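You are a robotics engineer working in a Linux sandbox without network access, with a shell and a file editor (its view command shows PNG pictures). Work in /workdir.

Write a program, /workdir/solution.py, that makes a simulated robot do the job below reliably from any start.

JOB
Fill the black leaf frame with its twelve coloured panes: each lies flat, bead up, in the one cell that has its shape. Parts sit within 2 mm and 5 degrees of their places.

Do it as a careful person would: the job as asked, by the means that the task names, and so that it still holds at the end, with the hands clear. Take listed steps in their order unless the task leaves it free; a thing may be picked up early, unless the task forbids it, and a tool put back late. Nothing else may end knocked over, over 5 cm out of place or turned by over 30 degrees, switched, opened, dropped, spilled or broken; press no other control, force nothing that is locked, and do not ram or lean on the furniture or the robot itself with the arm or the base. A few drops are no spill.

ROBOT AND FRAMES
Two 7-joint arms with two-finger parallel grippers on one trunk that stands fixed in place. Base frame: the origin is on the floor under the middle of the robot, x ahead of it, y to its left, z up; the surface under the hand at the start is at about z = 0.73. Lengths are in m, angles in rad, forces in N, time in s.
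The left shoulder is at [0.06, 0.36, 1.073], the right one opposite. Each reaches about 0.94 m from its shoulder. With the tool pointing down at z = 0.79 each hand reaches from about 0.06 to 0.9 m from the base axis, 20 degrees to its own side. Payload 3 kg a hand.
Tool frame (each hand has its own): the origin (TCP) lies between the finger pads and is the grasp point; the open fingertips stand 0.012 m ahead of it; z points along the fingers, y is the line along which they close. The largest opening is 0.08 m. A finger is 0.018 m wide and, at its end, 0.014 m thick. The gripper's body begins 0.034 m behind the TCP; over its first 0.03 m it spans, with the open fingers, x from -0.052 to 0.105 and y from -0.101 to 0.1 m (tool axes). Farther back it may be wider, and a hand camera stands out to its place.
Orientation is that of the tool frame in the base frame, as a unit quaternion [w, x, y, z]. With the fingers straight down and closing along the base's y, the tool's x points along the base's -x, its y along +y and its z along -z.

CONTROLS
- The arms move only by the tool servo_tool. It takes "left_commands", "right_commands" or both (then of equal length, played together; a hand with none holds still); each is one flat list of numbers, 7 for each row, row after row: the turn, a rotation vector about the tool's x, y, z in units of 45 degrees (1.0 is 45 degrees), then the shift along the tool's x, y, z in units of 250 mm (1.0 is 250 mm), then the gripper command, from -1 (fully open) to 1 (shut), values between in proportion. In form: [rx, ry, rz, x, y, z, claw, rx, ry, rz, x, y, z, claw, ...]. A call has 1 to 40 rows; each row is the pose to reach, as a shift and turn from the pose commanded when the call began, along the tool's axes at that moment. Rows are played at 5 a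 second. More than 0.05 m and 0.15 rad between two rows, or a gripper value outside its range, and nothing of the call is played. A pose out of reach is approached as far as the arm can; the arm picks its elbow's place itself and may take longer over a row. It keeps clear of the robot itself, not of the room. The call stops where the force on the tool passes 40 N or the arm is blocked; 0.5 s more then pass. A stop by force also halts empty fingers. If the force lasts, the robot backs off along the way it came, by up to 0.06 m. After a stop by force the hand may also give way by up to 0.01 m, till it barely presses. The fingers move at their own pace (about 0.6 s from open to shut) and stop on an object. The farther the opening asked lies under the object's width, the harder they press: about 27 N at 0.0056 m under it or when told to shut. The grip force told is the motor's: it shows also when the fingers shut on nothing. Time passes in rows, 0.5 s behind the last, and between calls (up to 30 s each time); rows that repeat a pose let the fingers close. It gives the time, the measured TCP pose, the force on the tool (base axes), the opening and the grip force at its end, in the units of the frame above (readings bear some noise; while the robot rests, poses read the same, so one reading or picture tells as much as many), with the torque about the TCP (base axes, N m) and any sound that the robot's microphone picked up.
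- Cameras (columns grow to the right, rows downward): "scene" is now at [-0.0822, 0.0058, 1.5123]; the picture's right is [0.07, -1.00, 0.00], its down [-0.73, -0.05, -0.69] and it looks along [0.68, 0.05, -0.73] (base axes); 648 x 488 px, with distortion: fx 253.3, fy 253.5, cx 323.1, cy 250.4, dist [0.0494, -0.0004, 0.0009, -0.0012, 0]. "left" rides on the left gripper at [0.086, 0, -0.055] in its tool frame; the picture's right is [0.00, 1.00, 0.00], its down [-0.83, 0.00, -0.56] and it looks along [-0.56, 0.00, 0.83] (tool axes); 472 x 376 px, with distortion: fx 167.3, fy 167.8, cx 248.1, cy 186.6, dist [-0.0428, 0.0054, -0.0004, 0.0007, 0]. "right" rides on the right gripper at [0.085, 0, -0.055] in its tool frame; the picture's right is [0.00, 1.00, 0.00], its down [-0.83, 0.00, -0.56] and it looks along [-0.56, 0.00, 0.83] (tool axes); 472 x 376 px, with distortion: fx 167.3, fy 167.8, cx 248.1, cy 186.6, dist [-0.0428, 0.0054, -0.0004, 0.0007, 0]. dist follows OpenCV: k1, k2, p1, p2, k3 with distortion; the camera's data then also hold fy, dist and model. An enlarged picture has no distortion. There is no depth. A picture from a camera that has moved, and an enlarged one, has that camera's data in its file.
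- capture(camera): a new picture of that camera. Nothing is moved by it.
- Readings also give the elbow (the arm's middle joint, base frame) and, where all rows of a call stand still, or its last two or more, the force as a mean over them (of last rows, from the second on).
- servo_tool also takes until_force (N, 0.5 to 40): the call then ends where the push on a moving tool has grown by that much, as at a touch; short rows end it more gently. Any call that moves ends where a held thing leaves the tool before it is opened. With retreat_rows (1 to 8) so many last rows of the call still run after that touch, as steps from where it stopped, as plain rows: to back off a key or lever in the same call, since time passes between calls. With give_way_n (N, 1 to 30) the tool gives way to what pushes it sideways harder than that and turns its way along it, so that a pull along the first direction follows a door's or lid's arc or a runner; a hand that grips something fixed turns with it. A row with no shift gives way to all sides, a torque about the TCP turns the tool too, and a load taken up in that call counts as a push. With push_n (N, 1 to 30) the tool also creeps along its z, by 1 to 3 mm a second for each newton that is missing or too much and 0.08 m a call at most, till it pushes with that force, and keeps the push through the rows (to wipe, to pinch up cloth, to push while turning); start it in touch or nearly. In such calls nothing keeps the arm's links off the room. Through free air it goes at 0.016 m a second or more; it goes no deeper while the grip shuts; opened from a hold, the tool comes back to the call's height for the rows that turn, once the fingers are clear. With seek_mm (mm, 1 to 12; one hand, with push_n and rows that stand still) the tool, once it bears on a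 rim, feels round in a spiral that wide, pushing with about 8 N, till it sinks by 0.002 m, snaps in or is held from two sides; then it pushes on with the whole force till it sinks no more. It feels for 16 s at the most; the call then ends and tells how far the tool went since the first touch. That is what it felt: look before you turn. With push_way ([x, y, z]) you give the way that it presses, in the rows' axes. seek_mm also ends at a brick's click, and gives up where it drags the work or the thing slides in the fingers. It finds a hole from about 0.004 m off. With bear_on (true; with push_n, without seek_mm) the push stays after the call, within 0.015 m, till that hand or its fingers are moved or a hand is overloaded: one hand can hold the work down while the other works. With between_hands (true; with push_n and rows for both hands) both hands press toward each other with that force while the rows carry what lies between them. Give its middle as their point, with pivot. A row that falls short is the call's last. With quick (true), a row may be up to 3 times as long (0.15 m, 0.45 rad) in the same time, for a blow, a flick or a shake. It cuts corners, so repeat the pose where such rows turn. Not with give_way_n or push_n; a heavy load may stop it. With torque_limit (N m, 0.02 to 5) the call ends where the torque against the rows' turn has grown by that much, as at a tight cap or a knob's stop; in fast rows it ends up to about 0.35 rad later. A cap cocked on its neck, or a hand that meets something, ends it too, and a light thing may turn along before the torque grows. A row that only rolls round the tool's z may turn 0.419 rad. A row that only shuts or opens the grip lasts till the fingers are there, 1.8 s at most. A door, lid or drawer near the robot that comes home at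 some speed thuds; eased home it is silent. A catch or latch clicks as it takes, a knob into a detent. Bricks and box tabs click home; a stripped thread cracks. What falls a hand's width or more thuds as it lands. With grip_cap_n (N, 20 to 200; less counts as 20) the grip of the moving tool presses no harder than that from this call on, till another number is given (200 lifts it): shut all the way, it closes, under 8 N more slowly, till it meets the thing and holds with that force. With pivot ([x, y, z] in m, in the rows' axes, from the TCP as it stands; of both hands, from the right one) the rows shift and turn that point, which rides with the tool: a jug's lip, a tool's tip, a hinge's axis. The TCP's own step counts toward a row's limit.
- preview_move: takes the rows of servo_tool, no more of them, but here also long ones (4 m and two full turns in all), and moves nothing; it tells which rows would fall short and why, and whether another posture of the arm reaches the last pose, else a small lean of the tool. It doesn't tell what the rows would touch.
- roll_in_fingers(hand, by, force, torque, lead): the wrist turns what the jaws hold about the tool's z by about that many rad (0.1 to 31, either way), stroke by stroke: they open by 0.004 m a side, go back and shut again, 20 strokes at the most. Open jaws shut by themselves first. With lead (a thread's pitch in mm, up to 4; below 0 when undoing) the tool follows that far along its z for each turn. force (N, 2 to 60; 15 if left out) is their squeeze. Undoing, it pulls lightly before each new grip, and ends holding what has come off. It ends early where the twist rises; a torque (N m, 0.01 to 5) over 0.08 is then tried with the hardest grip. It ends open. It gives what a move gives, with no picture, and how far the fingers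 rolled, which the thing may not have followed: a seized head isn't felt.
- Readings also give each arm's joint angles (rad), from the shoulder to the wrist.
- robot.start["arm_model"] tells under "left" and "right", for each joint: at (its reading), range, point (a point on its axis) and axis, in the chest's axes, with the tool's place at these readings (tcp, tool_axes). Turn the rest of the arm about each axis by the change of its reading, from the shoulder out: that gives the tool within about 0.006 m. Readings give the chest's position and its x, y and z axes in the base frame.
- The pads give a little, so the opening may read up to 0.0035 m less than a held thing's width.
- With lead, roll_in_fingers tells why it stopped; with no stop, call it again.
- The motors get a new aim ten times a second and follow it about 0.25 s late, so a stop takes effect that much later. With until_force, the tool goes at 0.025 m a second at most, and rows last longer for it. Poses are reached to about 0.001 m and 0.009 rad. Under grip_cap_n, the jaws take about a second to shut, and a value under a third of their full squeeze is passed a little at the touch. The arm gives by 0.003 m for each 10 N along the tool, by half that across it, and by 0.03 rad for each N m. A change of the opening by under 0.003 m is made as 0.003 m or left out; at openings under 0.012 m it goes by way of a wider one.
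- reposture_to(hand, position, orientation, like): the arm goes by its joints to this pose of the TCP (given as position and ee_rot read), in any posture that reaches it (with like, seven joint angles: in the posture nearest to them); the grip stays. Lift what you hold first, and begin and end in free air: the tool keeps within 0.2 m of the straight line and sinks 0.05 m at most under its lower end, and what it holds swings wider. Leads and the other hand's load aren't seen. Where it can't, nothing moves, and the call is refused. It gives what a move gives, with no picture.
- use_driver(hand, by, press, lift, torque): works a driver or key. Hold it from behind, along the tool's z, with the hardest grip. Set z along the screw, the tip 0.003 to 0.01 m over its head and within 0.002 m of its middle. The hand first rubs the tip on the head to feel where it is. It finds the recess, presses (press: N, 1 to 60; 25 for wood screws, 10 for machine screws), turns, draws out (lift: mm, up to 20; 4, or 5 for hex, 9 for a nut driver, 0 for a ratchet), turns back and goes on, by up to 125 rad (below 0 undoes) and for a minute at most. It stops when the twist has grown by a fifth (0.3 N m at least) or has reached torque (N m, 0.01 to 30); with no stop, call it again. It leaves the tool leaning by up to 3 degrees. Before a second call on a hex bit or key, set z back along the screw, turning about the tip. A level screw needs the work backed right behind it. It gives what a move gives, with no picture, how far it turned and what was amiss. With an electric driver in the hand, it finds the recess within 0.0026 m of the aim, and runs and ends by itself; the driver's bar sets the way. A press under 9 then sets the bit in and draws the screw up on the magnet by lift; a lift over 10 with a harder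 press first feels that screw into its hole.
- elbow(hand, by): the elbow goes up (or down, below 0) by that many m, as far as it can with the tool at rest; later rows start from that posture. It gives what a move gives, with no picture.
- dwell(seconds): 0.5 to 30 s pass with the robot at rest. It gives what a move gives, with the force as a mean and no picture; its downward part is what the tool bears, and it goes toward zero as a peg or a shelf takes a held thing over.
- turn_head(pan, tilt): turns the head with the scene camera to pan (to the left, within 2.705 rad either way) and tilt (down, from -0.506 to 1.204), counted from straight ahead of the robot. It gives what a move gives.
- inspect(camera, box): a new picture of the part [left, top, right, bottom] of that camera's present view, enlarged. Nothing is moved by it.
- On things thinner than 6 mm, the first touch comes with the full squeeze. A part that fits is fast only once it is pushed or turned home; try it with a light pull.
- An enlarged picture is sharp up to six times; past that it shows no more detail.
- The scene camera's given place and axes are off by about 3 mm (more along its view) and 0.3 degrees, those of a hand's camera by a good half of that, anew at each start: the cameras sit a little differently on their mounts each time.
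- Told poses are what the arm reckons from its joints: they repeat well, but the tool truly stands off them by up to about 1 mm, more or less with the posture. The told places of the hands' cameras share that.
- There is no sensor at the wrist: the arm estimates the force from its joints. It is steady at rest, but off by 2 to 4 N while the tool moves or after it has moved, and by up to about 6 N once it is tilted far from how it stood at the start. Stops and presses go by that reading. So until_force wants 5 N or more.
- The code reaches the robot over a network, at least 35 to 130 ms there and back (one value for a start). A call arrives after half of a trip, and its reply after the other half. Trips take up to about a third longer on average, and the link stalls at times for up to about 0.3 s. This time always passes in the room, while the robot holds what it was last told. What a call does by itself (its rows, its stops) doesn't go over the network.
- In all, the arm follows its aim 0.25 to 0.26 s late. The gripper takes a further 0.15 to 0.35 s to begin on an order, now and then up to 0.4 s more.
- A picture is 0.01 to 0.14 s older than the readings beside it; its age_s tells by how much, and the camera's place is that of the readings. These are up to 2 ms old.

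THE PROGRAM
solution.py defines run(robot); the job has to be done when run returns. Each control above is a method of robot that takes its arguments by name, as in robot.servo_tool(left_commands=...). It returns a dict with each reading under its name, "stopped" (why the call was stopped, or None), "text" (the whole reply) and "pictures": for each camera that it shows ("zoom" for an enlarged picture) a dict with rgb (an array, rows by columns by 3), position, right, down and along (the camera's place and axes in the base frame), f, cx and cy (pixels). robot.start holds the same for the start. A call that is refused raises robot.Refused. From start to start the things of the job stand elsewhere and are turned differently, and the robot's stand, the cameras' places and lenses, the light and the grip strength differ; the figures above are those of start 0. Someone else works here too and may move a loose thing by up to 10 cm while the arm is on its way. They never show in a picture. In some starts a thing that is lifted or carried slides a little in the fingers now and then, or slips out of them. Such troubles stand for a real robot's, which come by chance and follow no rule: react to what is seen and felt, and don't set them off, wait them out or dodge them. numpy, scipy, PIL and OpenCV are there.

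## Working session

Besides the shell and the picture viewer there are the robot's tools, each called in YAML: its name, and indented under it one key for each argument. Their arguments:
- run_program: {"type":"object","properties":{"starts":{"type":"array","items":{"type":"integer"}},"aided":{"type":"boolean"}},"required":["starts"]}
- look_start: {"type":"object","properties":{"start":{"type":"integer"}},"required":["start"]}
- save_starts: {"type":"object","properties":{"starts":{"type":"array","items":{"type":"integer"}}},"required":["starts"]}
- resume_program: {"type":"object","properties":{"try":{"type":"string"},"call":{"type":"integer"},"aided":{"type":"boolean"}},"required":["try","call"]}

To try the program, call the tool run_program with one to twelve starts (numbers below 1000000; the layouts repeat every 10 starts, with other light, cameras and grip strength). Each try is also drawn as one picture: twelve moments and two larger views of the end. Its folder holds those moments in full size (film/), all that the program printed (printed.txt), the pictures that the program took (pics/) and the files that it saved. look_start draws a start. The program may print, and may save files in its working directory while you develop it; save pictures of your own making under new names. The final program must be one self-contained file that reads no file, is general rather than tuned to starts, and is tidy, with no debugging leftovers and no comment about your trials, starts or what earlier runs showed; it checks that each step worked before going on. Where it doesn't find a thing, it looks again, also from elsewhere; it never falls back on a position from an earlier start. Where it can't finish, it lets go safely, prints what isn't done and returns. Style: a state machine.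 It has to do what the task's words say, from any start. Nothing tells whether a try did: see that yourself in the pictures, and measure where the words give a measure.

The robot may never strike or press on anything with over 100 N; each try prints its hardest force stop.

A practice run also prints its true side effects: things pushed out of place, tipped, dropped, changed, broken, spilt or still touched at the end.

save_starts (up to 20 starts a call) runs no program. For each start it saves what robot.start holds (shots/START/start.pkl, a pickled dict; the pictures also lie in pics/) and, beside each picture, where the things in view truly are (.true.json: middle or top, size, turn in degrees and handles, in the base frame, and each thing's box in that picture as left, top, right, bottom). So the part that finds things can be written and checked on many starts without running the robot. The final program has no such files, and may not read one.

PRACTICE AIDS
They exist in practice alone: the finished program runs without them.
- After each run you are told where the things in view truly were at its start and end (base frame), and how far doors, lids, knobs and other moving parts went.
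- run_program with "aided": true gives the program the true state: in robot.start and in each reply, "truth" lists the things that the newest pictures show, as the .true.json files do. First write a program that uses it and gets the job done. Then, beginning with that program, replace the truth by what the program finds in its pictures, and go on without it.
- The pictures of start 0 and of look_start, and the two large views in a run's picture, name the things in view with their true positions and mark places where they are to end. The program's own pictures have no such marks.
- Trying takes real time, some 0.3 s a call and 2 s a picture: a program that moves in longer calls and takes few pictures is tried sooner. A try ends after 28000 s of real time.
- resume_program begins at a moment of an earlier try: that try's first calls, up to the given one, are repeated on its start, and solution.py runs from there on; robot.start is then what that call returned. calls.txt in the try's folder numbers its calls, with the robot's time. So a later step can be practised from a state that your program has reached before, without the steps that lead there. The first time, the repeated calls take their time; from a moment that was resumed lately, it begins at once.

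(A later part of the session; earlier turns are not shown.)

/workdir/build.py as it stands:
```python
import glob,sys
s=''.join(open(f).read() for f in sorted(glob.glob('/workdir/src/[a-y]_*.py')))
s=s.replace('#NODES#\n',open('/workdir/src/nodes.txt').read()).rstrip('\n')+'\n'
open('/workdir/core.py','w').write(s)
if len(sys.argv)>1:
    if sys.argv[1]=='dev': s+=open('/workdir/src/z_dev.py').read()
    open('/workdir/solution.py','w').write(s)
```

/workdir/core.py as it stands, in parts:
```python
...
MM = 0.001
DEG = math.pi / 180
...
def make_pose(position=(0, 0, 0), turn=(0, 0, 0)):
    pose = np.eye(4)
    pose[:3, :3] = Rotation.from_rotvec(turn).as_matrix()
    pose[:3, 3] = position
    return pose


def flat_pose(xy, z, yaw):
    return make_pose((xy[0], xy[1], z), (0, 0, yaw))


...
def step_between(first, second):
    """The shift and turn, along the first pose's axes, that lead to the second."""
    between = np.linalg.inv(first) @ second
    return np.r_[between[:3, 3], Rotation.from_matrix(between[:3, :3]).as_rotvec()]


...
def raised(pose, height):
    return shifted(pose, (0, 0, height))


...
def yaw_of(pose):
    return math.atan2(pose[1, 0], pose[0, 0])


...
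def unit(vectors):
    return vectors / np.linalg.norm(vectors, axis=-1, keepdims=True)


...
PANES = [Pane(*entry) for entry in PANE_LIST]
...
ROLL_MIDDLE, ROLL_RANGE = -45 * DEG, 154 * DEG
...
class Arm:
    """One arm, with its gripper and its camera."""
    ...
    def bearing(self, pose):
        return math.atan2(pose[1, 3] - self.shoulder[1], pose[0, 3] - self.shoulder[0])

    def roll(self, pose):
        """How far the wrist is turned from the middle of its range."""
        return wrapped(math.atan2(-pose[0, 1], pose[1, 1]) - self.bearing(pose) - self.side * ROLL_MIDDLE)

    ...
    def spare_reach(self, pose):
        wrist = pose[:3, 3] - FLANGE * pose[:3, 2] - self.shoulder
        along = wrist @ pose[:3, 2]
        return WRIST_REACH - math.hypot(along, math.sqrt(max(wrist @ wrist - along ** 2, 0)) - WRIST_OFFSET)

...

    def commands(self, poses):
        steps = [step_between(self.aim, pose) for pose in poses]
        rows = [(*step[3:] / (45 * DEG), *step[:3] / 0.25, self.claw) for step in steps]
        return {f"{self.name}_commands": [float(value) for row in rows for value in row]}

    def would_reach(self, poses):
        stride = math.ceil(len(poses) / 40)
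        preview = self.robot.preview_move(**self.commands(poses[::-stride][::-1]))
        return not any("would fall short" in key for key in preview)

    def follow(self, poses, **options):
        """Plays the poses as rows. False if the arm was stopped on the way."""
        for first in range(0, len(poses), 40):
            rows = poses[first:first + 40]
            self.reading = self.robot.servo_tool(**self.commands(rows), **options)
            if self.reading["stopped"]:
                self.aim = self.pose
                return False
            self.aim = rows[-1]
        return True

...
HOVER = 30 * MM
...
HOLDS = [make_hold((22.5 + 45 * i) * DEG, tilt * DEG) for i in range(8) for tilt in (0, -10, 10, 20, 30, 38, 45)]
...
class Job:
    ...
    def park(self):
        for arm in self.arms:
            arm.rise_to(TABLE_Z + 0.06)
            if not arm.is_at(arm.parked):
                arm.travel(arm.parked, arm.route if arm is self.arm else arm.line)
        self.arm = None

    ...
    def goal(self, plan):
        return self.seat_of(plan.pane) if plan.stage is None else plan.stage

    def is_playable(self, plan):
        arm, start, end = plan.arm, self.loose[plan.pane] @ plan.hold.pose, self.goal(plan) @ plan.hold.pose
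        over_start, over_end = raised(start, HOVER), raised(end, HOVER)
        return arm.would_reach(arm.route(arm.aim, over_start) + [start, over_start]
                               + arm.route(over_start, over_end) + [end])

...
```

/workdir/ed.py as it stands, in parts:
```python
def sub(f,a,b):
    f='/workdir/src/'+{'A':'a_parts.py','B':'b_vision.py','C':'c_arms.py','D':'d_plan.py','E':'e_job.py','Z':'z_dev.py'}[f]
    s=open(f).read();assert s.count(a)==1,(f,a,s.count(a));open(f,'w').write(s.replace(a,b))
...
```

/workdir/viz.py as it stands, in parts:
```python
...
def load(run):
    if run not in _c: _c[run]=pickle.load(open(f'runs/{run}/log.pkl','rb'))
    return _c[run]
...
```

```bash
cd /workdir && cat src/b_vision.py
```

```text
# ---------------------------------------------------------------------------------- vision
Fit = namedtuple("Fit", "pose share count covariance")
FREE = 1.0
GOOD_SHARE, SURE_SHARE = 0.65, 0.85


def camera_pose(picture):
    pose = make_pose(picture["position"])
    axes = np.array([picture["right"], picture["down"], picture["along"]]).T
    pose[:3, :3] = Rotation.from_matrix(axes).as_matrix()
    return pose


def sample(image, pixels):
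    pixels = pixels.astype(np.float32)
    return cv2.remap(image, pixels[..., 0], pixels[..., 1], cv2.INTER_LINEAR,
                     borderMode=cv2.BORDER_REPLICATE)


class View:
    """An enlarged picture, the camera's pose, and what is known to stand in the way."""

    def __init__(self, picture, mount=np.eye(4)):
        self.told = camera_pose(picture)
        self.pose = self.told @ mount
        self.f, self.centre = picture["f"], np.array([picture["cx"], picture["cy"]])
        rgb = cv2.GaussianBlur(picture["rgb"].astype(np.float32), (0, 0), 0.8)
        self.rgb = rgb * self._white_balance(rgb)
        self.grey = self.rgb.mean(2)
        self.hidden = np.ones(self.grey.shape, np.uint8)
        self.hidden[4:-4, 4:-4] = 0
        self._tints = {}

    @staticmethod
    def _white_balance(rgb):
        pixels = rgb[::4, ::4]
        high, low = pixels.max(2), pixels.min(2)
        plain = (high - low < 0.2 * high) & (low > 60) & (high < 240)
        if plain.mean() < 0.03:
            return np.float32(1)
        grey = np.median(pixels[plain], axis=0)
        return grey.mean() / grey

    @property
    def eye(self):
        return self.pose[:3, 3]

    def project(self, points):
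        seen = (np.asarray(points) - self.eye) @ self.pose[:3, :3]
        return self.centre + self.f * seen[..., :2] / np.maximum(seen[..., 2:], 0.002)

    def pixels_per_metre(self, point):
        return self.f / max(0.02, (point - self.eye) @ self.pose[:3, 2])

    def mask(self, pose, faces=(), solids=()):
        """The pixels covered by flat faces and convex solids that stand at the pose."""
        mask = np.zeros_like(self.hidden)
        shapes = [self.project(placed(pose, face)) for face in faces]
        shapes += [cv2.convexHull(np.float32(self.project(placed(pose, solid)))) for solid in solids]
        for shape in shapes:
            cv2.fillPoly(mask, [np.int32(np.clip(shape, -2e4, 2e4) * 16)], 1, shift=4)
        return mask

    def panes_mask(self, poses):
        mask = np.zeros_like(self.hidden)
        for pane, pose in poses.items():
            mask |= self.mask(pose, pane.faces, [BEAD])
        return mask

    def tint(self, colour):
        """How strongly each pixel has the colour, from 0 to 1, whatever the light on it."""
        if colour not in self._tints:
            hue, saturation, value = cv2.split(cv2.cvtColor(self.rgb, cv2.COLOR_RGB2HSV))
            middle, width = HUES[colour]
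            off = (hue - middle + 180) % 360 - 180
            strength = np.clip(saturation * value / (value + 15) - 0.08, 0, 0.55) / 0.55
            self._tints[colour] = np.float32(strength * np.exp(-np.square(np.square(off / width))))
        return self._tints[colour]

    def from_above(self, image, middle, half_size, pixel):
        """The image laid onto the level plane through the middle: columns along x, rows along y."""
        xs, ys = (middle[i] + pixel * np.arange(-n, n + 1)
                  for i, n in enumerate(np.int32(np.round(np.broadcast_to(half_size, 2) / pixel))))
        grid = np.stack([*np.meshgrid(xs, ys), np.full((len(ys), len(xs)), middle[2])], -1)
        return sample(image * (self.hidden == 0), self.project(grid)), grid


def edge_pixels(view, pose, points, directions):
    """Where edge points are seen, and the edges' normals there, towards their left side."""
    pixels = view.project(placed(pose, points))
    onward = view.project(placed(pose, points + 0.1 * MM * directions)) - pixels
    return pixels, -left_of(unit(onward))


def covers(mask, pixels):
    columns = np.clip(np.round(pixels[:, 0]), 0, mask.shape[1] - 1).astype(int)
    rows = np.clip(np.round(pixels[:, 1]), 0, mask.shape[0] - 1).astype(int)
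    return mask[rows, columns] > 0


def visible_edges(edges, eye):
    """The edges that face the eye, and which of them are outlines, with the solid on their left."""
    points, directions, above, below = edges
    sight = unit(eye - points)
    above, below = (above * sight).sum(1), (below * sight).sum(1)
    seen = (np.maximum(above, below) > 0.17) & ~((np.minimum(above, below) > 0.02) & (np.minimum(above, below) < 0.17))
    directions = directions * np.where(above > 0.02, 1, -1)[:, None]
    return points[seen], directions[seen], (np.minimum(above, below) <= 0.02)[seen]


def pane_edges(pane, lowest, view, pose):
    """The pane's edges as the camera sees them; its sides show from the lowest height up."""
    eye = placed(np.linalg.inv(pose), view.eye)
    plate, bead = visible_edges(pane.edges, eye), visible_edges(BEAD_EDGES, eye)
    points, directions, outline = (np.concatenate(part) for part in zip(plate, bead))
    points[:, 2] = np.maximum(points[:, 2], lowest)
    on_bead = np.arange(len(points)) >= len(plate[0])
    pixels, normals = edge_pixels(view, pose, points, directions)
    bead_mask = view.mask(pose, solids=[BEAD])
    body_mask = view.mask(pose, prism_faces(pane.outline, lowest, THICKNESS))
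    outside = pixels - 2.5 * normals
    outline &= ~covers(body_mask | bead_mask, outside)
    seen = on_bead | (outline | (points[:, 2] == THICKNESS)) & ~covers(bead_mask, pixels)
    return points[seen], directions[seen], outline[seen]


def frame_edges(open_panes, view, pose):
    """The black frame's edges against the floors of open cells, the other panes and the mat."""
    eye = placed(np.linalg.inv(pose), view.eye)
    rims = [BORDER_RIM] + [pane.cell_rim for pane in PANES]
    points, directions = (np.concatenate(part) for part in zip(*rims))
    is_open = np.repeat([False] + [pane in open_panes for pane in PANES], [len(rim[0]) for rim in rims])
    on_border = np.arange(len(points)) < len(BORDER_RIM[0])
    facing = ((eye[:2] - points) * left_of(directions)).sum(1) / np.linalg.norm(at_height(points, 0) - eye, axis=1)
    points, directions = at_height(points, np.where(facing > 0, 0, CELL_DEPTH)), at_height(directions, 0)
    pixels, normals = edge_pixels(view, pose, points, directions)
    floor, opening = (view.mask(pose, [at_height(pane.cell, z) for pane in open_panes]) for z in (0, CELL_DEPTH))
    bright = pixels + 2.5 * normals
    seen = np.select([on_border, is_open], [(facing < 0) & ~covers(view.mask(pose, BORDER_FACES), bright),
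                                            covers(floor & opening, bright)], facing < -0.45)
    return points[seen], directions[seen], (on_border | is_open)[seen]


def find_steps(image, pixels, normals, window):
    """How far along each normal the image steps most steeply, and whether it steps at all.

    In a grey image only a rise counts, in a coloured one any change."""
    offsets = np.arange(-window - 1.5, window + 1.51, 0.5)
    profiles = sample(image, pixels[:, None] + offsets[:, None] * normals[:, None])
    slopes = (profiles[:, 4:] - profiles[:, :-4]) / 2
    if slopes.ndim == 3:
        slopes = np.linalg.norm(slopes, axis=2) / 2
    offsets = offsets[2:-2]
    peaks = (slopes[:, 1:-1] >= slopes[:, :-2]) & (slopes[:, 1:-1] > slopes[:, 2:])
    merit = peaks * slopes[:, 1:-1] * (1 - 0.5 * (offsets[1:-1] / (window + 1)) ** 2)
    rows, best = np.arange(len(pixels)), merit.argmax(1) + 1
    before, peak, after = (slopes[rows, best + i] for i in (-1, 0, 1))
    fraction = 0.5 * (before - after) / np.minimum(before - 2 * peak + after, -1e-6)
    return offsets[best] + 0.5 * np.clip(fraction, -1, 1), merit.max(1) > 1.3


def fit_edges(view, outline_image, edges, guess, spread, search, hidden=0):
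    """Moves the guessed pose until the model's edges lie on those of the picture.

    Wide first rounds, which look as far as the search says, go by the thing's outline in an
    image in which it is bright; narrow last ones by all its edges. The spread is the guess's
    covariance. The share of the edges' points that agree in the end rates the fit."""
    hidden = cv2.dilate(view.hidden | hidden, np.ones((5, 5)))
    prior = np.linalg.inv(spread)
    widest = search * view.pixels_per_metre(guess[:3, 3])
    wide = [window for window in widest * 0.62 ** np.array([0, 0, 1, 2, 3, 4, 5]) if window > 2.5]
    pose = guess
    for index, window in enumerate(wide + [3.0, 2.0, 2.0]):
        points, directions, outline = edges(view, pose)
        pixels, normals = edge_pixels(view, pose, points, directions)
        by_outline = index < len(wide) and outline_image is not None
        seen = ~covers(hidden, pixels) & (outline | (not by_outline))
        if seen.sum() < 20:
            return Fit(guess, 0.0, 0, spread)
        points, pixels, normals = points[seen], pixels[seen], normals[seen]
        offsets, found = find_steps(outline_image if by_outline else view.rgb, pixels, normals, window)
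        goals = (pixels * normals).sum(1) + offsets
        noise = 0.12 * window * math.sqrt(len(points) / 25)
        for _ in range(3):
            camera = np.linalg.inv(view.pose) @ pose
            rays = placed(camera, points)
            misses = goals - (view.project(placed(pose, points)) * normals).sum(1)
            pull = np.c_[normals, -(normals * rays[:, :2]).sum(1) / rays[:, 2]] * view.f / rays[:, 2:]
            pull = pull @ camera[:3, :3]
            slopes = np.c_[pull, np.cross(points, pull)]
            weights = found / (1 + (misses / (0.3 * window)) ** 2) ** 1.5 / noise ** 2
            information = slopes.T @ (slopes * weights[:, None]) + prior
            gradient = slopes.T @ (weights * misses) - prior @ step_between(guess, pose)
            pose = nudged(pose, np.linalg.solve(information, gradient))
    agreement = found * np.clip(1.4 - np.abs(misses), 0, 1)
    return Fit(pose, float(agreement.mean()), int(agreement.sum()), np.linalg.inv(information))


def fit_pane(view, pane, guess, spread, search, hidden=0, lowest=0.0, by_colour=True):
    image = 100 * view.tint(pane.colour) if by_colour else None
    return fit_edges(view, image, partial(pane_edges, pane, lowest), guess, spread, search, hidden)


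def best_of(fits):
    return max(fits, key=lambda fit: fit.share * min(1.0, fit.count / 60))


def improved(view, pane, fit, spread, doubt, restarts):
    """The best fit from starts scattered round this one by the doubt, a covariance."""
    random = np.random.default_rng(0)
    for _ in range(restarts):
        if fit.share > SURE_SHARE:
            break
        start = nudged(fit.pose, random.multivariate_normal(np.zeros(6), doubt))
        fit = best_of([fit, fit_pane(view, pane, start, spread, 1.5 * MM, by_colour=False)])
    return fit


def fit_frame(view, open_panes, guess, spread, search, hidden=0):
    return fit_edges(view, view.grey, partial(frame_edges, open_panes), guess, spread, search, hidden)


def spread_of(*deviations):
    """The covariance of a pose from its deviations along and about its axes."""
    return np.diag(np.square(deviations))


def lying(height_spread, lean_spread=0.001):
    """The spread of a thing that lies anywhere on a level surface."""
    return spread_of(FREE, FREE, height_spread, lean_spread, lean_spread, FREE)


def best_match(image, shape, field):
    """Where the image correlates best with the shape, within the shape's field."""
    weights = np.float32(field / field.sum())
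    kernel = weights * (shape - (weights * shape).sum())
    mean, square, product = (cv2.matchTemplate(picture, np.float32(window), cv2.TM_CCORR)
                             for picture, window in ((image, weights), (image * image, weights), (image, kernel)))
    variance = np.maximum(square - mean * mean, 0) + 0.002
    scores = product / np.sqrt(variance * (kernel * shape).sum())
    _, score, _, (column, row) = cv2.minMaxLoc(scores)
    return score, row + shape.shape[0] // 2, column + shape.shape[1] // 2


def match_pane(view, pane, spot, distance, turns, pixel):
    """Scores and poses of the pane, best first, with its bead within the distance of the spot."""
    half = int((max(pane.radius, 35 * MM) + 14 * MM) / pixel)
    image, grid = view.from_above(view.tint(pane.colour), spot, half * pixel + distance, pixel)
    eye, margin = view.eye - spot, np.ones((2 * int(4 * MM / pixel) + 1,) * 2)
    matches = []
    for turn in turns:
        shadows = [eye[:2] + (points[:, :2] - eye[:2]) * eye[2] / (eye[2] - points[:, 2:])
                   for points in (placed(turn, face) for face in pane.faces + [BEAD])]
        shadows[-1] = cv2.convexHull(np.float32(shadows[-1]))
        fine = np.zeros((3 * (2 * half + 1),) * 2, np.uint8)
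        for shadow in shadows:
            cv2.fillPoly(fine, [np.int32(16 * (3 * (shadow / pixel + half) + 1))], 255, shift=4)
        shape = cv2.resize(fine, None, fx=1 / 3, fy=1 / 3, interpolation=cv2.INTER_AREA) / np.float32(255)
        score, row, column = best_match(image, shape, cv2.dilate(shape, margin) > 0.3)
        matches.append((score, shifted(turn, grid[row, column])))
    return sorted(matches, key=lambda match: -match[0])


def spun(pose, angles):
    """The pose's orientation, turned about its own z by each of the angles in degrees."""
    return [shifted(pose, -pose[:3, 3]) @ make_pose(turn=(0, 0, angle * DEG)) for angle in angles]


def locate_pane(view, pane, expected, distance):
    """The best fit of a pane that lies about as expected."""
    angles = range(0, 360, 7) if pane.is_round else range(-12, 13, 4)
    matches = match_pane(view, pane, expected[:3, 3], distance, spun(expected, angles), 1 * MM)
    spread = lying(2 * MM, 0.02)
    fit = best_of([fit_pane(view, pane, pose, spread, 2.5 * MM, by_colour=by_colour)
                   for _, pose in matches[:None if pane.is_round else 2] for by_colour in (True, False)])
    return improved(view, pane, fit, spread, spread_of(1.5 * MM, 1.5 * MM, 1.5 * MM, 0.01, 0.01, 0.02), 25)


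def find_panes(views, panes, middle, half_size, taken=()):
    """The rough poses of those panes that the views show lying flat around the middle."""
    candidates, turns = [], spun(np.eye(4), range(0, 360, 10))
    for view in views:
        for colour in sorted({pane.colour for pane in panes}):
            tint, grid = view.from_above(view.tint(colour), middle, half_size, 2 * MM)
            blobs = cv2.GaussianBlur(tint, (0, 0), 4) - cv2.GaussianBlur(tint, (0, 0), 15)
            for _ in range(8):
                _, strength, _, (column, row) = cv2.minMaxLoc(blobs)
                if strength < 0.15:
                    break
                cv2.circle(blobs, (column, row), 20, 0, -1)
                candidates += [(*match_pane(view, pane, grid[row, column], 36 * MM, turns, 2 * MM)[0], pane)
                               for pane in panes if pane.colour == colour]
    found, taken = {}, list(taken)
    for score, pose, pane in sorted(candidates, key=lambda candidate: -candidate[0]):
        centre = placed(pose, pane.centre)
        if score > 0.7 and pane not in found and all(math.dist(centre[:2], t[:2]) > 20 * MM for t in taken):
            found[pane] = pose
            taken.append(centre)
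    return found


def find_frame(views, open_panes, table_z):
    """The best fit of the frame anywhere on the table, turned in any way."""
    pixel, half, z = 2 * MM, 78, table_z + CELL_FLOOR
    fits = []
    for view in views:
        light, grid = view.from_above(view.rgb.max(2), (*WORK_MIDDLE, z + CELL_DEPTH),
                                      WORK_HALF_SIZE + 0.1, pixel / 2)
        around = cv2.morphologyEx(light, cv2.MORPH_CLOSE, np.ones((13, 13)))
        leads = cv2.GaussianBlur((around - light) / (around + 20), (0, 0), 1.2)[::2, ::2]
        matches = []
        for yaw in np.arange(0, 360, 4) * DEG:
            nodes = placed(make_pose(turn=(0, 0, yaw)), at_height(NODES, 0))[:, :2] / pixel + half
            shape = np.zeros((2 * half + 1,) * 2, np.uint8)
            cv2.polylines(shape, [np.int32(16 * nodes[entry[2]]) for entry in PANE_LIST], True, 1, 2, shift=4)
            score, row, column = best_match(leads, shape, cv2.dilate(shape, np.ones((11, 11))))
            matches.append((score, flat_pose(grid[2 * row, 2 * column], z, yaw)))
        guess = max(matches, key=lambda match: match[0])[1]
        fits.append(fit_frame(view, open_panes, guess, lying(1 * MM), 4 * MM))
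    return max(fits, key=lambda fit: fit.count)
```

```bash
cd /workdir && grep -E "^(approach|choose)|preview short" runs/009_start0/log.txt | cut -c1-150 | awk '{ if ($1=="preview") {n++} else { if (n) print "   (" n " short)"; n=0; print } } END {print n}'
```

```text
choose call 4 t 6.70
choose call 13 t 39.80
approach call 14 t 39.80 pane 9 right h 248 tilt 0 cost 0.04 
choose call 32 t 60.80
approach call 33 t 60.80 pane 10 right h 68 tilt 0 cost 0.08 
choose call 47 t 83.00
   (1 short)
approach call 49 t 83.00 pane 0 right h 112 tilt 0 cost 0.08 
choose call 65 t 105.40
approach call 66 t 105.40 pane 2 right h 292 tilt 0 cost 0.10 
choose call 82 t 126.80
   (2 short)
approach call 85 t 126.80 pane 8 right h 292 tilt 0 cost 0.10 
choose call 101 t 151.80
   (7 short)
approach call 109 t 151.80 pane 4 right h 158 tilt -10 cost 0.57 
choose call 123 t 172.70
approach call 124 t 172.70 pane 11 right h 22 tilt 0 cost 0.09 
choose call 140 t 195.30
approach call 141 t 195.30 pane 6 right h 68 tilt 0 cost 0.22 
choose call 155 t 218.10
30
```

```bash
cd /workdir && grep "preview short" runs/009_start0/log.txt | sed -E 's/row ([0-9]+)(, [0-9]+)*/row \1/' | cut -c17-190 | grep right; python - <<'E'
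import pickle
s=pickle.load(open('shots/0/start.pkl','rb'))
for j in s['arm_model']['right']['joints'] if isinstance(s['arm_model']['right'],dict) and 'joints' in s['arm_model']['right'] else [s['arm_model']['right']]: print(j)
print({k:v for k,v in s['arm_model']['right'].items() if k!='joints'} if isinstance(s['arm_model']['right'],dict) else '')
E
```

```text
 right hand would fall short: row 30 (row 30: joint 7 at its end (1 is at the shoulder); short by 0.002 m and 1.518 rad; another posture of the arm reaches the last pose)
 right hand would fall short: row 17 (row 17: joint 7 at its end (1 is at the shoulder); short by 0.008 m and 2.025 rad; another posture of the arm reaches the last pose)
 right hand would fall short: row 14 (row 14: joint 7 at its end (1 is at the shoulder); short by 0.003 m and 2.077 rad; anot
 right hand would fall short: row 17 (row 17: joint 7 at its end (1 is at the shoulder); short by 0.008 m and 2.025 rad; another posture of the arm reaches the last pose)
 right hand would fall short: row 14 (row 14: joint 7 at its end (1 is at the shoulder); short by 0.004 m and 2.007 rad; anot
 right hand would fall short: row 29 (row 29: joint 7 at its end (1 is at the shoulder); short by 0.004 m and 2.007 rad; another posture of the arm reaches the last pose)
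 right hand would fall short: row 15 (row 15: joint 7 at its end (1 is at the shoulder); short by 0.008 m and 2.042 rad; another posture of the arm reaches the last pose)
 right hand would fall short: row 14 (row 14: joint 7 at its end (1 is at the shoulder); short by 0.003 m and 1.868 rad; another posture of t
 right hand would fall short: row 18 (row 18: joint 7 at its end (1 is at the shoulder); short by 0.006 m and 1.693 rad; another posture of the arm reaches the last pose)
 right hand would fall short: row 14 (row 14: joint 7 at its end (1 is at the shoulder); short by 0.006 m and 2.129 rad; another posture of the arm r
 right hand would fall short: row 2 (row 2: the arm is stretched; short by 0.011 m and 0.314 rad; another postur
 right hand would fall short: row 2 (row 2: the arm is stretched; short by 0.005 m and 0.122 rad; another po
{'at': [0.18431, -0.22044, 0.11938, 2.54574, 0.03613, 0.81489, 0.27663], 'range': [[-2.86234, 2.86234], [-1.72788, 1.72788], [-2.86234, 2.86234], [0.10472, 3.03687], [-2.86234, 2.86234], [-0.57596, 3.12414], [-3.64774, 2.07694]], 'point': [[0.06, -0.36, 0.0], [0.06, -0.36, 0.0], [-0.0079, -0.3727, 0.3084], [0.0689, -0.3483, 0.3263], [0.3913, -0.2538, 0.1229], [0.3913, -0.2538, 0.1229], [0.476, -0.2298, 0.0159]], 'axis': [[0.0, 0.0, 1.0], [-0.1833, 0.983, 0.0], [-0.2149, -0.0401, 0.9758], [-0.2963, 0.9547, -0.026], [0.7001, 0.1986, -0.6858], [-0.2727, 0.9621, 0.0002], [0.0001, 0.0002, -1.0]], 'slides': [False, False, False, False, False, False, False], 'tcp': [0.476, -0.2298, -0.0841], 'tool_axes': [[-1.0, 0.0004, -0.0001], [0.0004, 1.0, 0.0002], [0.0001, 0.0002, -1.0]]}
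{'at': [0.18431, -0.22044, 0.11938, 2.54574, 0.03613, 0.81489, 0.27663], 'range': [[-2.86234, 2.86234], [-1.72788, 1.72788], [-2.86234, 2.86234], [0.10472, 3.03687], [-2.86234, 2.86234], [-0.57596, 3.12414], [-3.64774, 2.07694]], 'point': [[0.06, -0.36, 0.0], [0.06, -0.36, 0.0], [-0.0079, -0.3727, 0.3084], [0.0689, -0.3483, 0.3263], [0.3913, -0.2538, 0.1229], [0.3913, -0.2538, 0.1229], [0.476, -0.2298, 0.0159]], 'axis': [[0.0, 0.0, 1.0], [-0.1833, 0.983, 0.0], [-0.2149, -0.0401, 0.9758], [-0.2963, 0.9547, -0.026], [0.7001, 0.1986, -0.6858], [-0.2727, 0.9621, 0.0002], [0.0001, 0.0002, -1.0]], 'slides': [False, False, False, False, False, False, False], 'tcp': [0.476, -0.2298, -0.0841], 'tool_axes': [[-1.0, 0.0004, -0.0001], [0.0004, 1.0, 0.0002], [0.0001, 0.0002, -1.0]]}
```

```bash
cd /workdir && cat ed.py && python - <<'E'
from ed import *
sub('C','''    def commands(self, poses):
        steps = [step_between(self.aim, pose) for pose in poses]
        rows = [(*step[3:] / (45 * DEG), *step[:3] / 0.25, self.claw) for step in steps]
        return {f"{self.name}_commands": [float(value) for row in rows for value in row]}
''','''    def commands(self, poses):
        """The poses as rows from the present aim; their turns run on past half a turn."""
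        rows, last = [], np.zeros(3)
        for pose in poses:
            shift, turn = np.split(step_between(self.aim, pose), 2)
            last = turn - 2 * math.pi * unit(turn) if turn @ last < -2 else turn
            rows += [*last / (45 * DEG), *shift / 0.25, self.claw]
        return {f"{self.name}_commands": [float(value) for value in rows]}
''')
sub('C','''        for first in range(0, len(poses), 40):
            rows = poses[first:first + 40]
''','''        for first in range(0, len(poses), 25):
            rows = poses[first:first + 25]
''')
sub('E','''        arm, start, end = plan.arm, self.loose[plan.pane] @ plan.hold.pose, self.goal(plan) @ plan.hold.pose
        over_start''','''        """Whether the arm can follow the whole plan; the other arm makes way for it first."""
        arm, start, end = plan.arm, self.loose[plan.pane] @ plan.hold.pose, self.goal(plan) @ plan.hold.pose
        if self.arm not in (None, arm):
            self.park()
        over_start''')
E
python build.py dev
```

```text
def sub(f,a,b):
    f='/workdir/src/'+{'A':'a_parts.py','B':'b_vision.py','C':'c_arms.py','D':'d_plan.py','E':'e_job.py','Z':'z_dev.py'}[f]
    s=open(f).read();assert s.count(a)==1,(f,a,s.count(a));open(f,'w').write(s.replace(a,b))
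def between(f,a,b,new):
    f='/workdir/src/'+{'A':'a_parts.py','B':'b_vision.py','C':'c_arms.py','D':'d_plan.py','E':'e_job.py','Z':'z_dev.py'}[f]
    s=open(f).read();assert s.count(a)==1,(f,a,s.count(a));i=s.index(a);j=s.index(b,i+1) if b else len(s);open(f,'w').write(s[:i]+new+s[j:])
```

run_program:
  starts: [21,27,34]
  aided: true

```text
start 21: the program ran to its end; ended at 417 s after 258 calls; force stops 0; side effects: none; picture: runs/010_start21/film.png
truly, at the start (base frame, m): leaf pane middle [0.491, -0.153, 0.739], turned 5.0 degrees; leaf pane middle [0.667, 0.217, 0.739], turned -163.0 degrees; leaf pane middle [0.702, -0.253, 0.739], turned 144.0 degrees; leaf pane middle [0.91, 0.139, 0.739], turned 147.0 degrees; leaf pane middle [0.821, -0.159, 0.739], turned -87.0 degrees; leaf pane middle [0.698, 0.28, 0.739], turned 96.0 degrees; leaf pane middle [0.69, -0.174, 0.739], turned 39.0 degrees; leaf pane middle [0.822, 0.199, 0.739], turned 43.0 degrees; leaf pane middle [0.568, 0.255, 0.739], turned 103.0 degrees; leaf pane middle [0.586, -0.174, 0.739], turned -96.0 degrees; leaf pane middle [0.556, 0.172, 0.739], turned 73.0 degrees; leaf pane middle [0.855, -0.244, 0.74], turned 73.0 degrees; leaf frame middle [0.71, 0.009, 0.736], turned -90.0 degrees; large silicone mat middle [0.71, 0.01, 0.731], turned -90.0 degrees; letter s block middle [0.675, 0.385, 0.742], turned -65.0 degrees; letter n block middle [0.61, 0.445, 0.742], turned -165.0 degrees
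truly, at the end (base frame, m): leaf pane middle [0.655, -0.04, 0.745], turned -90.0 degrees; leaf pane middle [0.681, -0.048, 0.745], turned -89.0 degrees; leaf pane middle [0.723, -0.049, 0.745], turned -90.0 degrees; leaf pane middle [0.734, -0.038, 0.745], turned -89.0 degrees; leaf pane middle [0.761, -0.007, 0.745], turned -90.0 degrees; leaf pane middle [0.763, 0.029, 0.745], turned -89.0 degrees; leaf pane middle [0.73, 0.059, 0.745], turned -90.0 degrees; leaf pane middle [0.717, 0.067, 0.745], turned -90.0 degrees; leaf pane middle [0.679, 0.062, 0.745], turned -90.0 degrees; leaf pane middle [0.652, 0.058, 0.745], turned -90.0 degrees; leaf pane middle [0.681, 0.01, 0.745], turned -90.0 degrees; leaf pane middle [0.623, 0.003, 0.745], turned -90.0 degrees; brass lock middle [0.6, 0.535, 0.741], turned -75.0 degrees; letter n block middle [0.61, 0.445, 0.742], turned -165.0 degrees; iron chase middle [0.69, 0.61, 0.742], turned -90.0 degrees; letter s block middle [0.675, 0.385, 0.742], turned -65.0 degrees
{'survey': 1, 'approach': 14, 'insert': 12, 'check': 12, 'set_down': 1}

start 27: the program ran to its end; ended at 387 s after 251 calls; force stops 0; side effects: none; picture: runs/010_start27/film.png
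truly, at the start (base frame, m): leaf pane middle [0.558, -0.264, 0.739], turned -3.0 degrees; leaf pane middle [0.701, 0.185, 0.739], turned -160.0 degrees; leaf pane middle [0.727, -0.258, 0.739], turned 144.0 degrees; leaf pane middle [0.876, 0.303, 0.739], turned 108.0 degrees; leaf pane middle [0.829, -0.157, 0.739], turned -98.0 degrees; leaf pane middle [0.696, 0.29, 0.739], turned 79.0 degrees; leaf pane middle [0.687, -0.174, 0.739], turned 39.0 degrees; leaf pane middle [0.822, 0.196, 0.739], turned 31.0 degrees; leaf pane middle [0.522, 0.19, 0.739], turned 123.0 degrees; leaf pane middle [0.505, -0.089, 0.739], turned -123.0 degrees; leaf pane middle [0.502, 0.087, 0.739], turned 49.0 degrees; leaf pane middle [0.922, -0.219, 0.74], turned 102.0 degrees; letter s block middle [0.675, 0.385, 0.742], turned -65.0 degrees; leaf frame middle [0.71, 0.009, 0.736], turned -90.0 degrees; large silicone mat middle [0.71, 0.01, 0.731], turned -90.0 degrees; letter n block middle [0.61, 0.445, 0.742], turned -165.0 degrees
truly, at the end (base frame, m): leaf pane middle [0.654, -0.04, 0.745], turned -90.0 degrees; leaf pane middle [0.681, -0.048, 0.745], turned -90.0 degrees; leaf pane middle [0.723, -0.049, 0.745], turned -90.0 degrees; leaf pane middle [0.734, -0.038, 0.745], turned -90.0 degrees; leaf pane middle [0.761, -0.007, 0.745], turned -90.0 degrees; leaf pane middle [0.763, 0.029, 0.745], turned -90.0 degrees; leaf pane middle [0.729, 0.059, 0.745], turned -90.0 degrees; leaf pane middle [0.717, 0.067, 0.745], turned -90.0 degrees; leaf pane middle [0.679, 0.062, 0.745], turned -90.0 degrees; leaf pane middle [0.652, 0.058, 0.745], turned -90.0 degrees; leaf pane middle [0.681, 0.01, 0.745], turned -90.0 degrees; leaf pane middle [0.922, -0.219, 0.74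], turned 102.0 degrees; brass lock middle [0.6, 0.535, 0.741], turned -75.0 degrees; letter n block middle [0.61, 0.445, 0.742], turned -165.0 degrees; iron chase middle [0.69, 0.61, 0.742], turned -90.0 degrees; letter s block middle [0.675, 0.385, 0.742], turned -65.0 degrees
Not done: the brown stem pane isn't in its cell.
{'survey': 1, 'approach': 14, 'insert': 11, 'check': 11, 'recover': 2, 'search': 2, 'set_down': 1}

start 34: the program ran to its end; ended at 436 s after 269 calls; force stops 0; side effects: none; picture: runs/010_start34/film.png
truly, at the start (base frame, m): leaf pane middle [0.544, -0.195, 0.739], turned -17.0 degrees; leaf pane middle [0.686, 0.237, 0.739], turned -169.0 degrees; leaf pane middle [0.652, -0.204, 0.739], turned 144.0 degrees; leaf pane middle [0.887, 0.238, 0.739], turned 122.0 degrees; leaf pane middle [0.878, -0.044, 0.739], turned -93.0 degrees; leaf pane middle [0.63, 0.309, 0.739], turned 81.0 degrees; leaf pane middle [0.645, -0.126, 0.739], turned 38.0 degrees; leaf pane middle [0.777, 0.278, 0.739], turned 49.0 degrees; leaf pane middle [0.518, 0.289, 0.739], turned 113.0 degrees; leaf pane middle [0.434, -0.056, 0.739], turned -76.0 degrees; leaf pane middle [0.474, 0.193, 0.739], turned 54.0 degrees; leaf pane middle [0.756, -0.175, 0.74], turned 120.0 degrees; leaf frame middle [0.66, 0.058, 0.736], turned -90.0 degrees; large silicone mat middle [0.66, 0.06, 0.731], turned -90.0 degrees; letter s block middle [0.625, 0.435, 0.742], turned -65.0 degrees; letter n block middle [0.56, 0.495, 0.742], turned -165.0 degrees
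truly, at the end (base frame, m): leaf pane middle [0.604, 0.009, 0.745], turned -90.0 degrees; leaf pane middle [0.631, 0.002, 0.745], turned -90.0 degrees; leaf pane middle [0.673, 0.001, 0.745], turned -90.0 degrees; leaf pane middle [0.684, 0.011, 0.745], turned -89.0 degrees; leaf pane middle [0.711, 0.042, 0.745], turned -90.0 degrees; leaf pane middle [0.713, 0.079, 0.745], turned -90.0 degrees; leaf pane middle [0.679, 0.109, 0.745], turned -90.0 degrees; leaf pane middle [0.667, 0.117, 0.745], turned -90.0 degrees; leaf pane middle [0.629, 0.112, 0.745], turned -90.0 degrees; leaf pane middle [0.602, 0.107, 0.745], turned -90.0 degrees; leaf pane middle [0.631, 0.06, 0.745], turned -90.0 degrees; leaf pane middle [0.573, 0.053, 0.745], turned -89.0 degrees; brass lock middle [0.55, 0.585, 0.741], turned -75.0 degrees; letter n block middle [0.56, 0.495, 0.742], turned -165.0 degrees; letter s block middle [0.625, 0.435, 0.742], turned -65.0 degrees; iron chase middle [0.64, 0.66, 0.742], turned -90.0 degrees
{'survey': 1, 'approach': 14, 'insert': 12, 'check': 12, 'set_down': 2}
```

```bash
cd /workdir && for s in 21 27 34; do echo == $s; grep -E "^(approach|recover|search|set_down|put_back|review)|preview short|STOPPED" runs/010_start$s/log.txt | sed -E 's/row ([0-9]+)(, [0-9]+)*/row \1/' | cut -c1-170 ; done
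```

```text
== 21
approach call 16 t 44.50 pane 9 right h 248 tilt 0 cost 0.04 
approach call 31 t 62.50 pane 10 right h 158 tilt 0 cost 0.08 
approach call 48 t 89.00 pane 0 right h 112 tilt 0 cost 0.08 
approach call 65 t 110.50 pane 2 right h 292 tilt 0 cost 0.10 
approach call 80 t 131.30 pane 4 right h 158 tilt 0 cost 0.17 
approach call 99 t 156.20 pane 6 right h 68 tilt 0 cost 0.30 
approach call 116 t 177.70 pane 8 right h 292 tilt 0 cost 0.44 
approach call 119 t 181.10 pane 8 right h 292 tilt -10 cost 0.63 
approach call 149 t 232.90 pane 1 left h 68 tilt 0 cost 0.05 
approach call 164 t 252.80 pane 7 left h 248 tilt 0 cost 0.09 
approach call 181 t 275.70 pane 5 left h 158 tilt 0 cost 0.14 
approach call 202 t 311.80 pane 11 right h 112 tilt 10 cost 1.38 
approach call 226 t 357.90 pane 3 left h 22 tilt 45 cost 2.80 [0.49 -0.15]
set_down call 234 t 380.20
approach call 239 t 385.10 pane 3 left h 112 tilt 0 cost 0.10 
review call 255 t 409.00
== 27
approach call 16 t 44.80 pane 9 right h 248 tilt 0 cost 0.05 
approach call 31 t 62.60 pane 10 right h 68 tilt 0 cost 0.07 
approach call 48 t 86.80 pane 8 right h 292 tilt 0 cost 0.10 
   STOPPED call 54 stopped in row 11 (right hand): the held thing left the tool; the commanded pose is now the measured one
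recover call 54 t 98.50
search call 56 t 101.00
approach call 59 t 102.00 pane 8 right h 292 tilt 0 cost 0.07 
approach call 74 t 121.90 pane 0 right h 112 tilt 0 cost 0.08 
approach call 91 t 144.70 pane 2 right h 292 tilt 0 cost 0.10 
approach call 112 t 174.20 pane 6 right h 68 tilt 0 cost 0.24 
approach call 129 t 197.90 pane 4 right h 158 tilt -10 cost 0.57 
   STOPPED call 135 stopped in row 6 (right hand): the held thing left the tool; the commanded pose is now the measured one
recover call 135 t 209.20
search call 137 t 211.70
approach call 140 t 212.70 pane 4 right h 158 tilt 0 cost 0.04 
approach call 168 t 258.50 pane 1 left h 68 tilt 0 cost 0.05 
approach call 183 t 278.50 pane 7 left h 248 tilt 0 cost 0.08 
approach call 198 t 299.10 pane 5 left h 22 tilt 0 cost 0.13 
approach call 221 t 335.90 pane 3 left h 112 tilt 20 cost 1.73 [0.50 0.09]
set_down call 227 t 351.80
approach call 232 t 356.70 pane 3 left h 112 tilt 0 cost 0.12 
review call 248 t 377.80
== 34
approach call 14 t 39.40 pane 1 left h 68 tilt 0 cost 0.06 
approach call 29 t 58.90 pane 9 left h 248 tilt 0 cost 0.04 
approach call 47 t 82.20 pane 10 left h 338 tilt 0 cost 0.07 
approach call 65 t 115.20 pane 6 left h 248 tilt 0 cost 0.10 
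approach call 82 t 136.40 pane 7 left h 248 tilt 0 cost 0.09 
approach call 101 t 163.70 pane 5 left h 22 tilt 0 cost 0.13 
approach call 120 t 196.60 pane 0 left h 248 tilt 0 cost 0.10 
approach call 137 t 217.30 pane 8 left h 112 tilt 0 cost 0.23 
approach call 153 t 239.40 pane 2 left h 158 tilt -10 cost 0.66 
approach call 185 t 290.30 pane 11 right h 202 tilt 0 cost 0.08 
approach call 208 t 329.90 pane 3 left h 68 tilt 20 cost 1.90 [0.44 -0.06]
set_down call 215 t 349.30
approach call 220 t 354.60 pane 3 left h 112 tilt 0 cost 0.09 
approach call 238 t 381.40 pane 4 right h 292 tilt 38 cost 2.58 [0.44 -0.06]
set_down call 246 t 402.20
approach call 251 t 406.90 pane 4 right h 158 tilt 0 cost 0.04 
review call 266 t 427.90
```

```bash
cd /workdir && grep -B12 -A12 -E "^recover" runs/010_start27/log.txt | cut -c1-150
```

```text
   floor 0.03 [-0.90 0.50 1.30]
check call 46 t 86.80
   pic 14
     frame 0.98 200 [0.21 -0.23 0.50 -0.33 -0.16 0.15] [0.02 0.04 0.05]
   seated 10 0.82 265 0.56
choose call 47 t 86.80
approach call 48 t 86.80 pane 8 right h 292 tilt 0 cost 0.10 
   pic 15
   look 0.89 280 [1.55 2.71 0.18 1.44 4.43 43.36]
grasp call 50 t 90.60
carry call 52 t 94.70
   STOPPED call 54 stopped in row 11 (right hand): the held thing left the tool; the commanded pose is now the measured one
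recover call 54 t 98.50
search call 56 t 101.00
   pic 16
choose call 58 t 102.00
approach call 59 t 102.00 pane 8 right h 292 tilt 0 cost 0.07 
   pic 17
   look 0.89 275 [-0.71 0.79 1.54 114.16 -0.93 47.15]
grasp call 61 t 105.40
carry call 63 t 109.50
align call 65 t 114.30
   pic 18
     grip 0.88 139 [-0.07 -0.19 19.12] [-0.24 -0.19 0.56 -2.80 7.62 -5.16]
     frame 0.91 333 [-0.82 -0.33 -0.07 -0.63 -1.38 -0.13] [0.05 0.06 0.08]
--
   floor -0.25 [0.30 0.40 1.10]
check call 127 t 197.90
   pic 37
     frame 1.00 460 [-0.16 0.16 0.39 -0.58 0.19 -0.16] [0.05 0.06 0.09]
   seated 6 0.85 389 0.73
choose call 128 t 197.90
approach call 129 t 197.90 pane 4 right h 158 tilt -10 cost 0.57 
   pic 38
   look 0.95 570 [0.76 -0.17 0.04 2.94 -1.95 26.67]
grasp call 131 t 202.40
carry call 133 t 206.40
   STOPPED call 135 stopped in row 6 (right hand): the held thing left the tool; the commanded pose is now the measured one
recover call 135 t 209.20
search call 137 t 211.70
   pic 39
choose call 139 t 212.70
approach call 140 t 212.70 pane 4 right h 158 tilt 0 cost 0.04 
   pic 40
   look 0.96 582 [2.47 0.01 2.08 2.69 -0.54 -64.88]
grasp call 142 t 216.50
carry call 144 t 220.70
align call 146 t 223.80
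   pic 41
     grip 0.91 397 [0.25 -0.11 19.06] [0.06 -0.11 0.32 2.71 1.65 0.12]
     frame 0.99 593 [1.14 0.49 0.10 -0.18 0.38 0.69] [0.06 0.03 0.09]
```

```bash
cd /workdir && python build.py && cat > t12.py <<'E'
import pickle, sys
from core import *
L=pickle.load(open('runs/010_start27/log.pkl','rb'))
class R: start=pickle.load(open('shots/7/start.pkl','rb'))
arms=[Arm(R,'left'),Arm(R,'right')]
p=L[-1]['loose'][11]; print(p[:3,3], yaw_of(p)/DEG)
a=arms[1]
print('dist',math.dist(p[:2,3],a.shoulder[:2]), 'bearing', a.bearing(p)/DEG)
for h in HOLDS:
    t=p@h.pose
    s=min(a.spare_reach(t),a.spare_reach(raised(t,HOVER)))
    if s>-0.02: print(round(h.heading/DEG),round(h.tilt/DEG),'spare %.1f %.1f'%(a.spare_reach(t)/MM,a.spare_reach(raised(t,HOVER))/MM),'roll %.0f'%(a.roll(t)/DEG))
E
python t12.py; python - <<'E'
import json,glob,math
import numpy as np
for s in range(10):
    d=json.load(open(glob.glob(f'/workdir/shots/{s}/pics/*scene.true.json')[0]))
    th=d if isinstance(d,list) else d.get('things',d)
    P=[t for t in th if 'pane' in t.get('name','')]
    r=[min(math.hypot(t['middle'][0]-.06,t['middle'][1]-y) for y in(.36,-.36)) for t in P]
    print(s,[f'{i}:{x:.3f}' for i,x in enumerate(r) if x>.79])
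E
```

```text
[ 0.94075622 -0.21186016  0.73      ] 100.0
dist 0.8931276102533205 bearing 9.547567943289733
68 38 spare -12.9 -5.2 roll 113
68 45 spare -7.8 0.7 roll 113
112 38 spare -13.3 -5.7 roll 158
112 45 spare -8.2 0.4 roll 158Traceback (most recent call last):
  File "<stdin>", line 7, in <module>
  File "<stdin>", line 7, in <genexpr>
KeyError: 'middle'
```

```bash
cd /workdir && cat > t13.py <<'E'
import json,glob,pickle
from core import *
class R: start=pickle.load(open('shots/7/start.pkl','rb'))
arms=[Arm(R,'left'),Arm(R,'right')]
d=json.load(open(glob.glob('/workdir/shots/0/pics/*scene.true.json')[0]))
print(str(d)[:600])
E
python t13.py
```

```text
{'time_s': 0.0, 'things': [{'name': 'leaf pane', 'centre': [0.533, -0.236, 0.739], 'size': [0.064, 0.036, 0.019], 'yaw': -11.0, 'tilt': 0, 'foot_top_z': [0.73, 0.749], 'box': [392, 270, 401, 285]}, {'name': 'leaf pane', 'centre': [0.715, 0.188, 0.739], 'size': [0.058, 0.027, 0.019], 'yaw': -173.0, 'tilt': 0, 'foot_top_z': [0.73, 0.749], 'box': [293, 234, 299, 244]}, {'name': 'leaf pane', 'centre': [0.701, -0.254, 0.739], 'size': [0.068, 0.065, 0.019], 'yaw': 141.0, 'tilt': 0, 'foot_top_z': [0.73, 0.749], 'box': [392, 239, 400, 255]}, {'name': 'leaf pane', 'centre': [0.872, 0.282, 0.739], 'size
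```

```bash
cd /workdir && cat > t13.py <<'E'
import json,glob,pickle
from core import *
class R: start=pickle.load(open('shots/7/start.pkl','rb'))
arms=[Arm(R,'left'),Arm(R,'right')]
def truth_poses(things):
    P=[t for t in things if 'pane' in t['name']]
    out={}
    for i,t in enumerate(P):
        pane=PANES[i]; o=pane.outline; mid=(o.min(0)+o.max(0))/2
        pose=flat_pose(t['centre'][:2],t['foot_top_z'][0],t['yaw']*DEG)@make_pose((*-mid,0))
        out[i]=pose
    return out
if __name__=='__main__':
  for s in range(10):
    d=json.load(open(glob.glob(f'/workdir/shots/{s}/pics/*scene.true.json')[0]))
    T=truth_poses(d['things'])
    o=[]
    for i,p in T.items():
        r=min(math.dist(p[:2,3],a.shoulder[:2]) for a in arms)
        if r>.82:
            best=max((min(a.spare_reach(p@h.pose),a.spare_reach(raised(p@h.pose,HOVER))),round(h.tilt/DEG),a.name) for a in arms for h in HOLDS if abs(a.roll(p@h.pose))<ROLL_RANGE)
            o.append(f'{i}:{r:.3f} spare {best[0]/MM:.0f} {best[2][0]}')
    print(s,len(T),o)
E
python t13.py
```

```text
0 12 []
1 12 ['3:0.881 spare 7 l', '11:0.822 spare 61 r']
2 12 ['3:0.847 spare 38 l']
3 12 ['3:0.849 spare 37 l', '7:0.869 spare 17 l']
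4 12 ['3:0.836 spare 47 l', '4:0.880 spare 8 r']
5 12 ['3:0.847 spare 38 l']
6 12 ['7:0.821 spare 61 l', '11:0.852 spare 33 r']
7 12 ['11:0.892 spare -7 r']
8 12 ['4:0.834 spare 51 r', '11:0.889 spare -2 r']
9 12 ['3:0.872 spare 14 l', '4:0.856 spare 27 r']
```

```bash
cd /workdir && cat runs/010_start*/log.txt | grep -E "seated" | awk '{print $2, $3, $5}' | sort -k3 -n | tail -8; cat runs/010_start*/log.txt | grep -E "seated" | awk '{print $2, $3, $5}' | sort -k2 -n | head -5; echo look; cat runs/010_start*/log.txt | grep -E "^ +look" | awk '{print $2}' | sort -n | head -12 | xargs; echo grip;  cat runs/010_start*/log.txt | grep -E "^ +grip" | awk '{print $2}' | sort -n | head -20 | xargs; echo frame; cat runs/010_start*/log.txt | grep -E "^ +frame" | awk '{print $2}' | sort -n | head -20 | xargs; echo slid; cat runs/010_start*/log.txt | grep -E "slid" | awk '{print $2 ">" $3}' | xargs; echo lag; cat runs/010_start*/log.txt | grep -E "^ +insert" | awk '{print $2}' | sort -n | xargs; grep -h -E "^ +(calibrate|mount)" runs/010_start*/log.txt | cut -c1-140
```

```text
3 0.75 0.80
7 0.84 0.80
4 0.72 0.89
4 0.71 0.92
8 0.76 1.00
3 0.80 1.01
5 0.73 1.29
5 0.90 1.56
6 0.67 0.43
1 0.68 0.27
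1 0.68 0.39
4 0.68 0.68
6 0.68 0.55
look
0.87 0.89 0.89 0.89 0.91 0.93 0.93 0.94 0.94 0.94 0.95 0.95
grip
0.75 0.77 0.79 0.84 0.84 0.85 0.85 0.85 0.86 0.87 0.87 0.87 0.87 0.87 0.88 0.88 0.88 0.88 0.88 0.88
frame
0.00 0.63 0.72 0.78 0.83 0.83 0.85 0.86 0.86 0.87 0.87 0.87 0.89 0.89 0.89 0.89 0.89 0.89 0.89 0.89
slid
0.85>0.86 0.75>0.76 0.77>0.78 0.79>0.79 0.84>0.85 0.18>0.84 0.22>0.85 0.81>0.89
lag
-0.67 -0.65 -0.63 -0.56 -0.55 -0.41 -0.34 -0.33 -0.29 -0.26 -0.20 -0.17 -0.06 -0.04 -0.04 -0.02 -0.02 -0.01 -0.01 -0.00 0.01 0.01 0.02 0.08 0.08 0.10 0.15 0.15 0.18 0.24 0.27 0.27 0.31 0.33 0.35
   calibrate 0.97 1649 [678.32 9.81 736.45]
   calibrate 0.99 1519 [680.90 9.57 735.97]
   calibrate 0.99 1207 [680.81 9.56 736.40]
   calibrate 0.96 1577 [679.21 11.70 736.29]
   mount [1.23 0.34 0.24 0.48 1.11 -0.01] [85.15 -0.12 -54.96] [-0.62 0.30 -0.31] [679.44 10.34 736.17]
   calibrate 0.77 662 [679.79 10.53 736.64]
   calibrate 0.79 655 [678.87 10.31 736.75]
   calibrate 0.93 562 [679.32 10.03 737.12]
   calibrate 0.87 722 [678.99 10.88 736.73]
   mount [0.44 -0.52 0.54 0.58 -0.76 2.32] [85.08 -0.05 -55.20] [-0.79 -0.02 -0.20] [679.27 10.60 736.05]
   calibrate 0.98 1596 [677.45 9.27 734.77]
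   calibrate 0.97 1491 [680.77 8.31 734.73]
   calibrate 0.97 1202 [680.59 7.70 735.42]
   calibrate 0.95 1562 [680.07 11.81 734.56]
   mount [1.79 1.61 -0.43 -0.47 -0.51 -1.48] [84.91 -0.08 -54.46] [-0.81 -0.18 -0.04] [679.34 9.84 735.98]
   calibrate 0.84 690 [678.02 7.77 740.71]
   calibrate 0.86 670 [678.59 11.85 740.73]
   calibrate 1.00 553 [679.49 9.72 741.44]
   calibrate 0.91 724 [682.14 9.74 740.72]
   mount [0.47 -0.37 4.92 0.01 -0.62 1.52] [85.05 -0.05 -54.77] [-0.35 -0.46 0.16] [679.69 9.71 736.44]
   calibrate 0.99 1502 [627.98 59.57 739.52]
   calibrate 0.98 1409 [627.86 62.87 739.42]
   calibrate 0.99 1156 [628.01 61.35 740.29]
   calibrate 0.98 1486 [631.06 61.64 739.55]
   mount [0.58 -0.10 3.50 -0.58 0.56 -0.63] [84.88 -0.19 -54.88] [-0.62 1.00 -0.12] [628.96 61.28 736.63]
   calibrate 0.80 511 [627.70 61.82 737.48]
   calibrate 0.88 518 [630.15 57.66 737.22]
   calibrate 0.99 560 [630.18 58.10 738.39]
   calibrate 0.84 563 [633.23 61.27 737.21]
   mount [0.26 1.42 2.41 -3.25 -0.59 0.68] [84.98 0.10 -54.59] [0.09 1.11 -0.30] [630.37 60.34 736.33]
```

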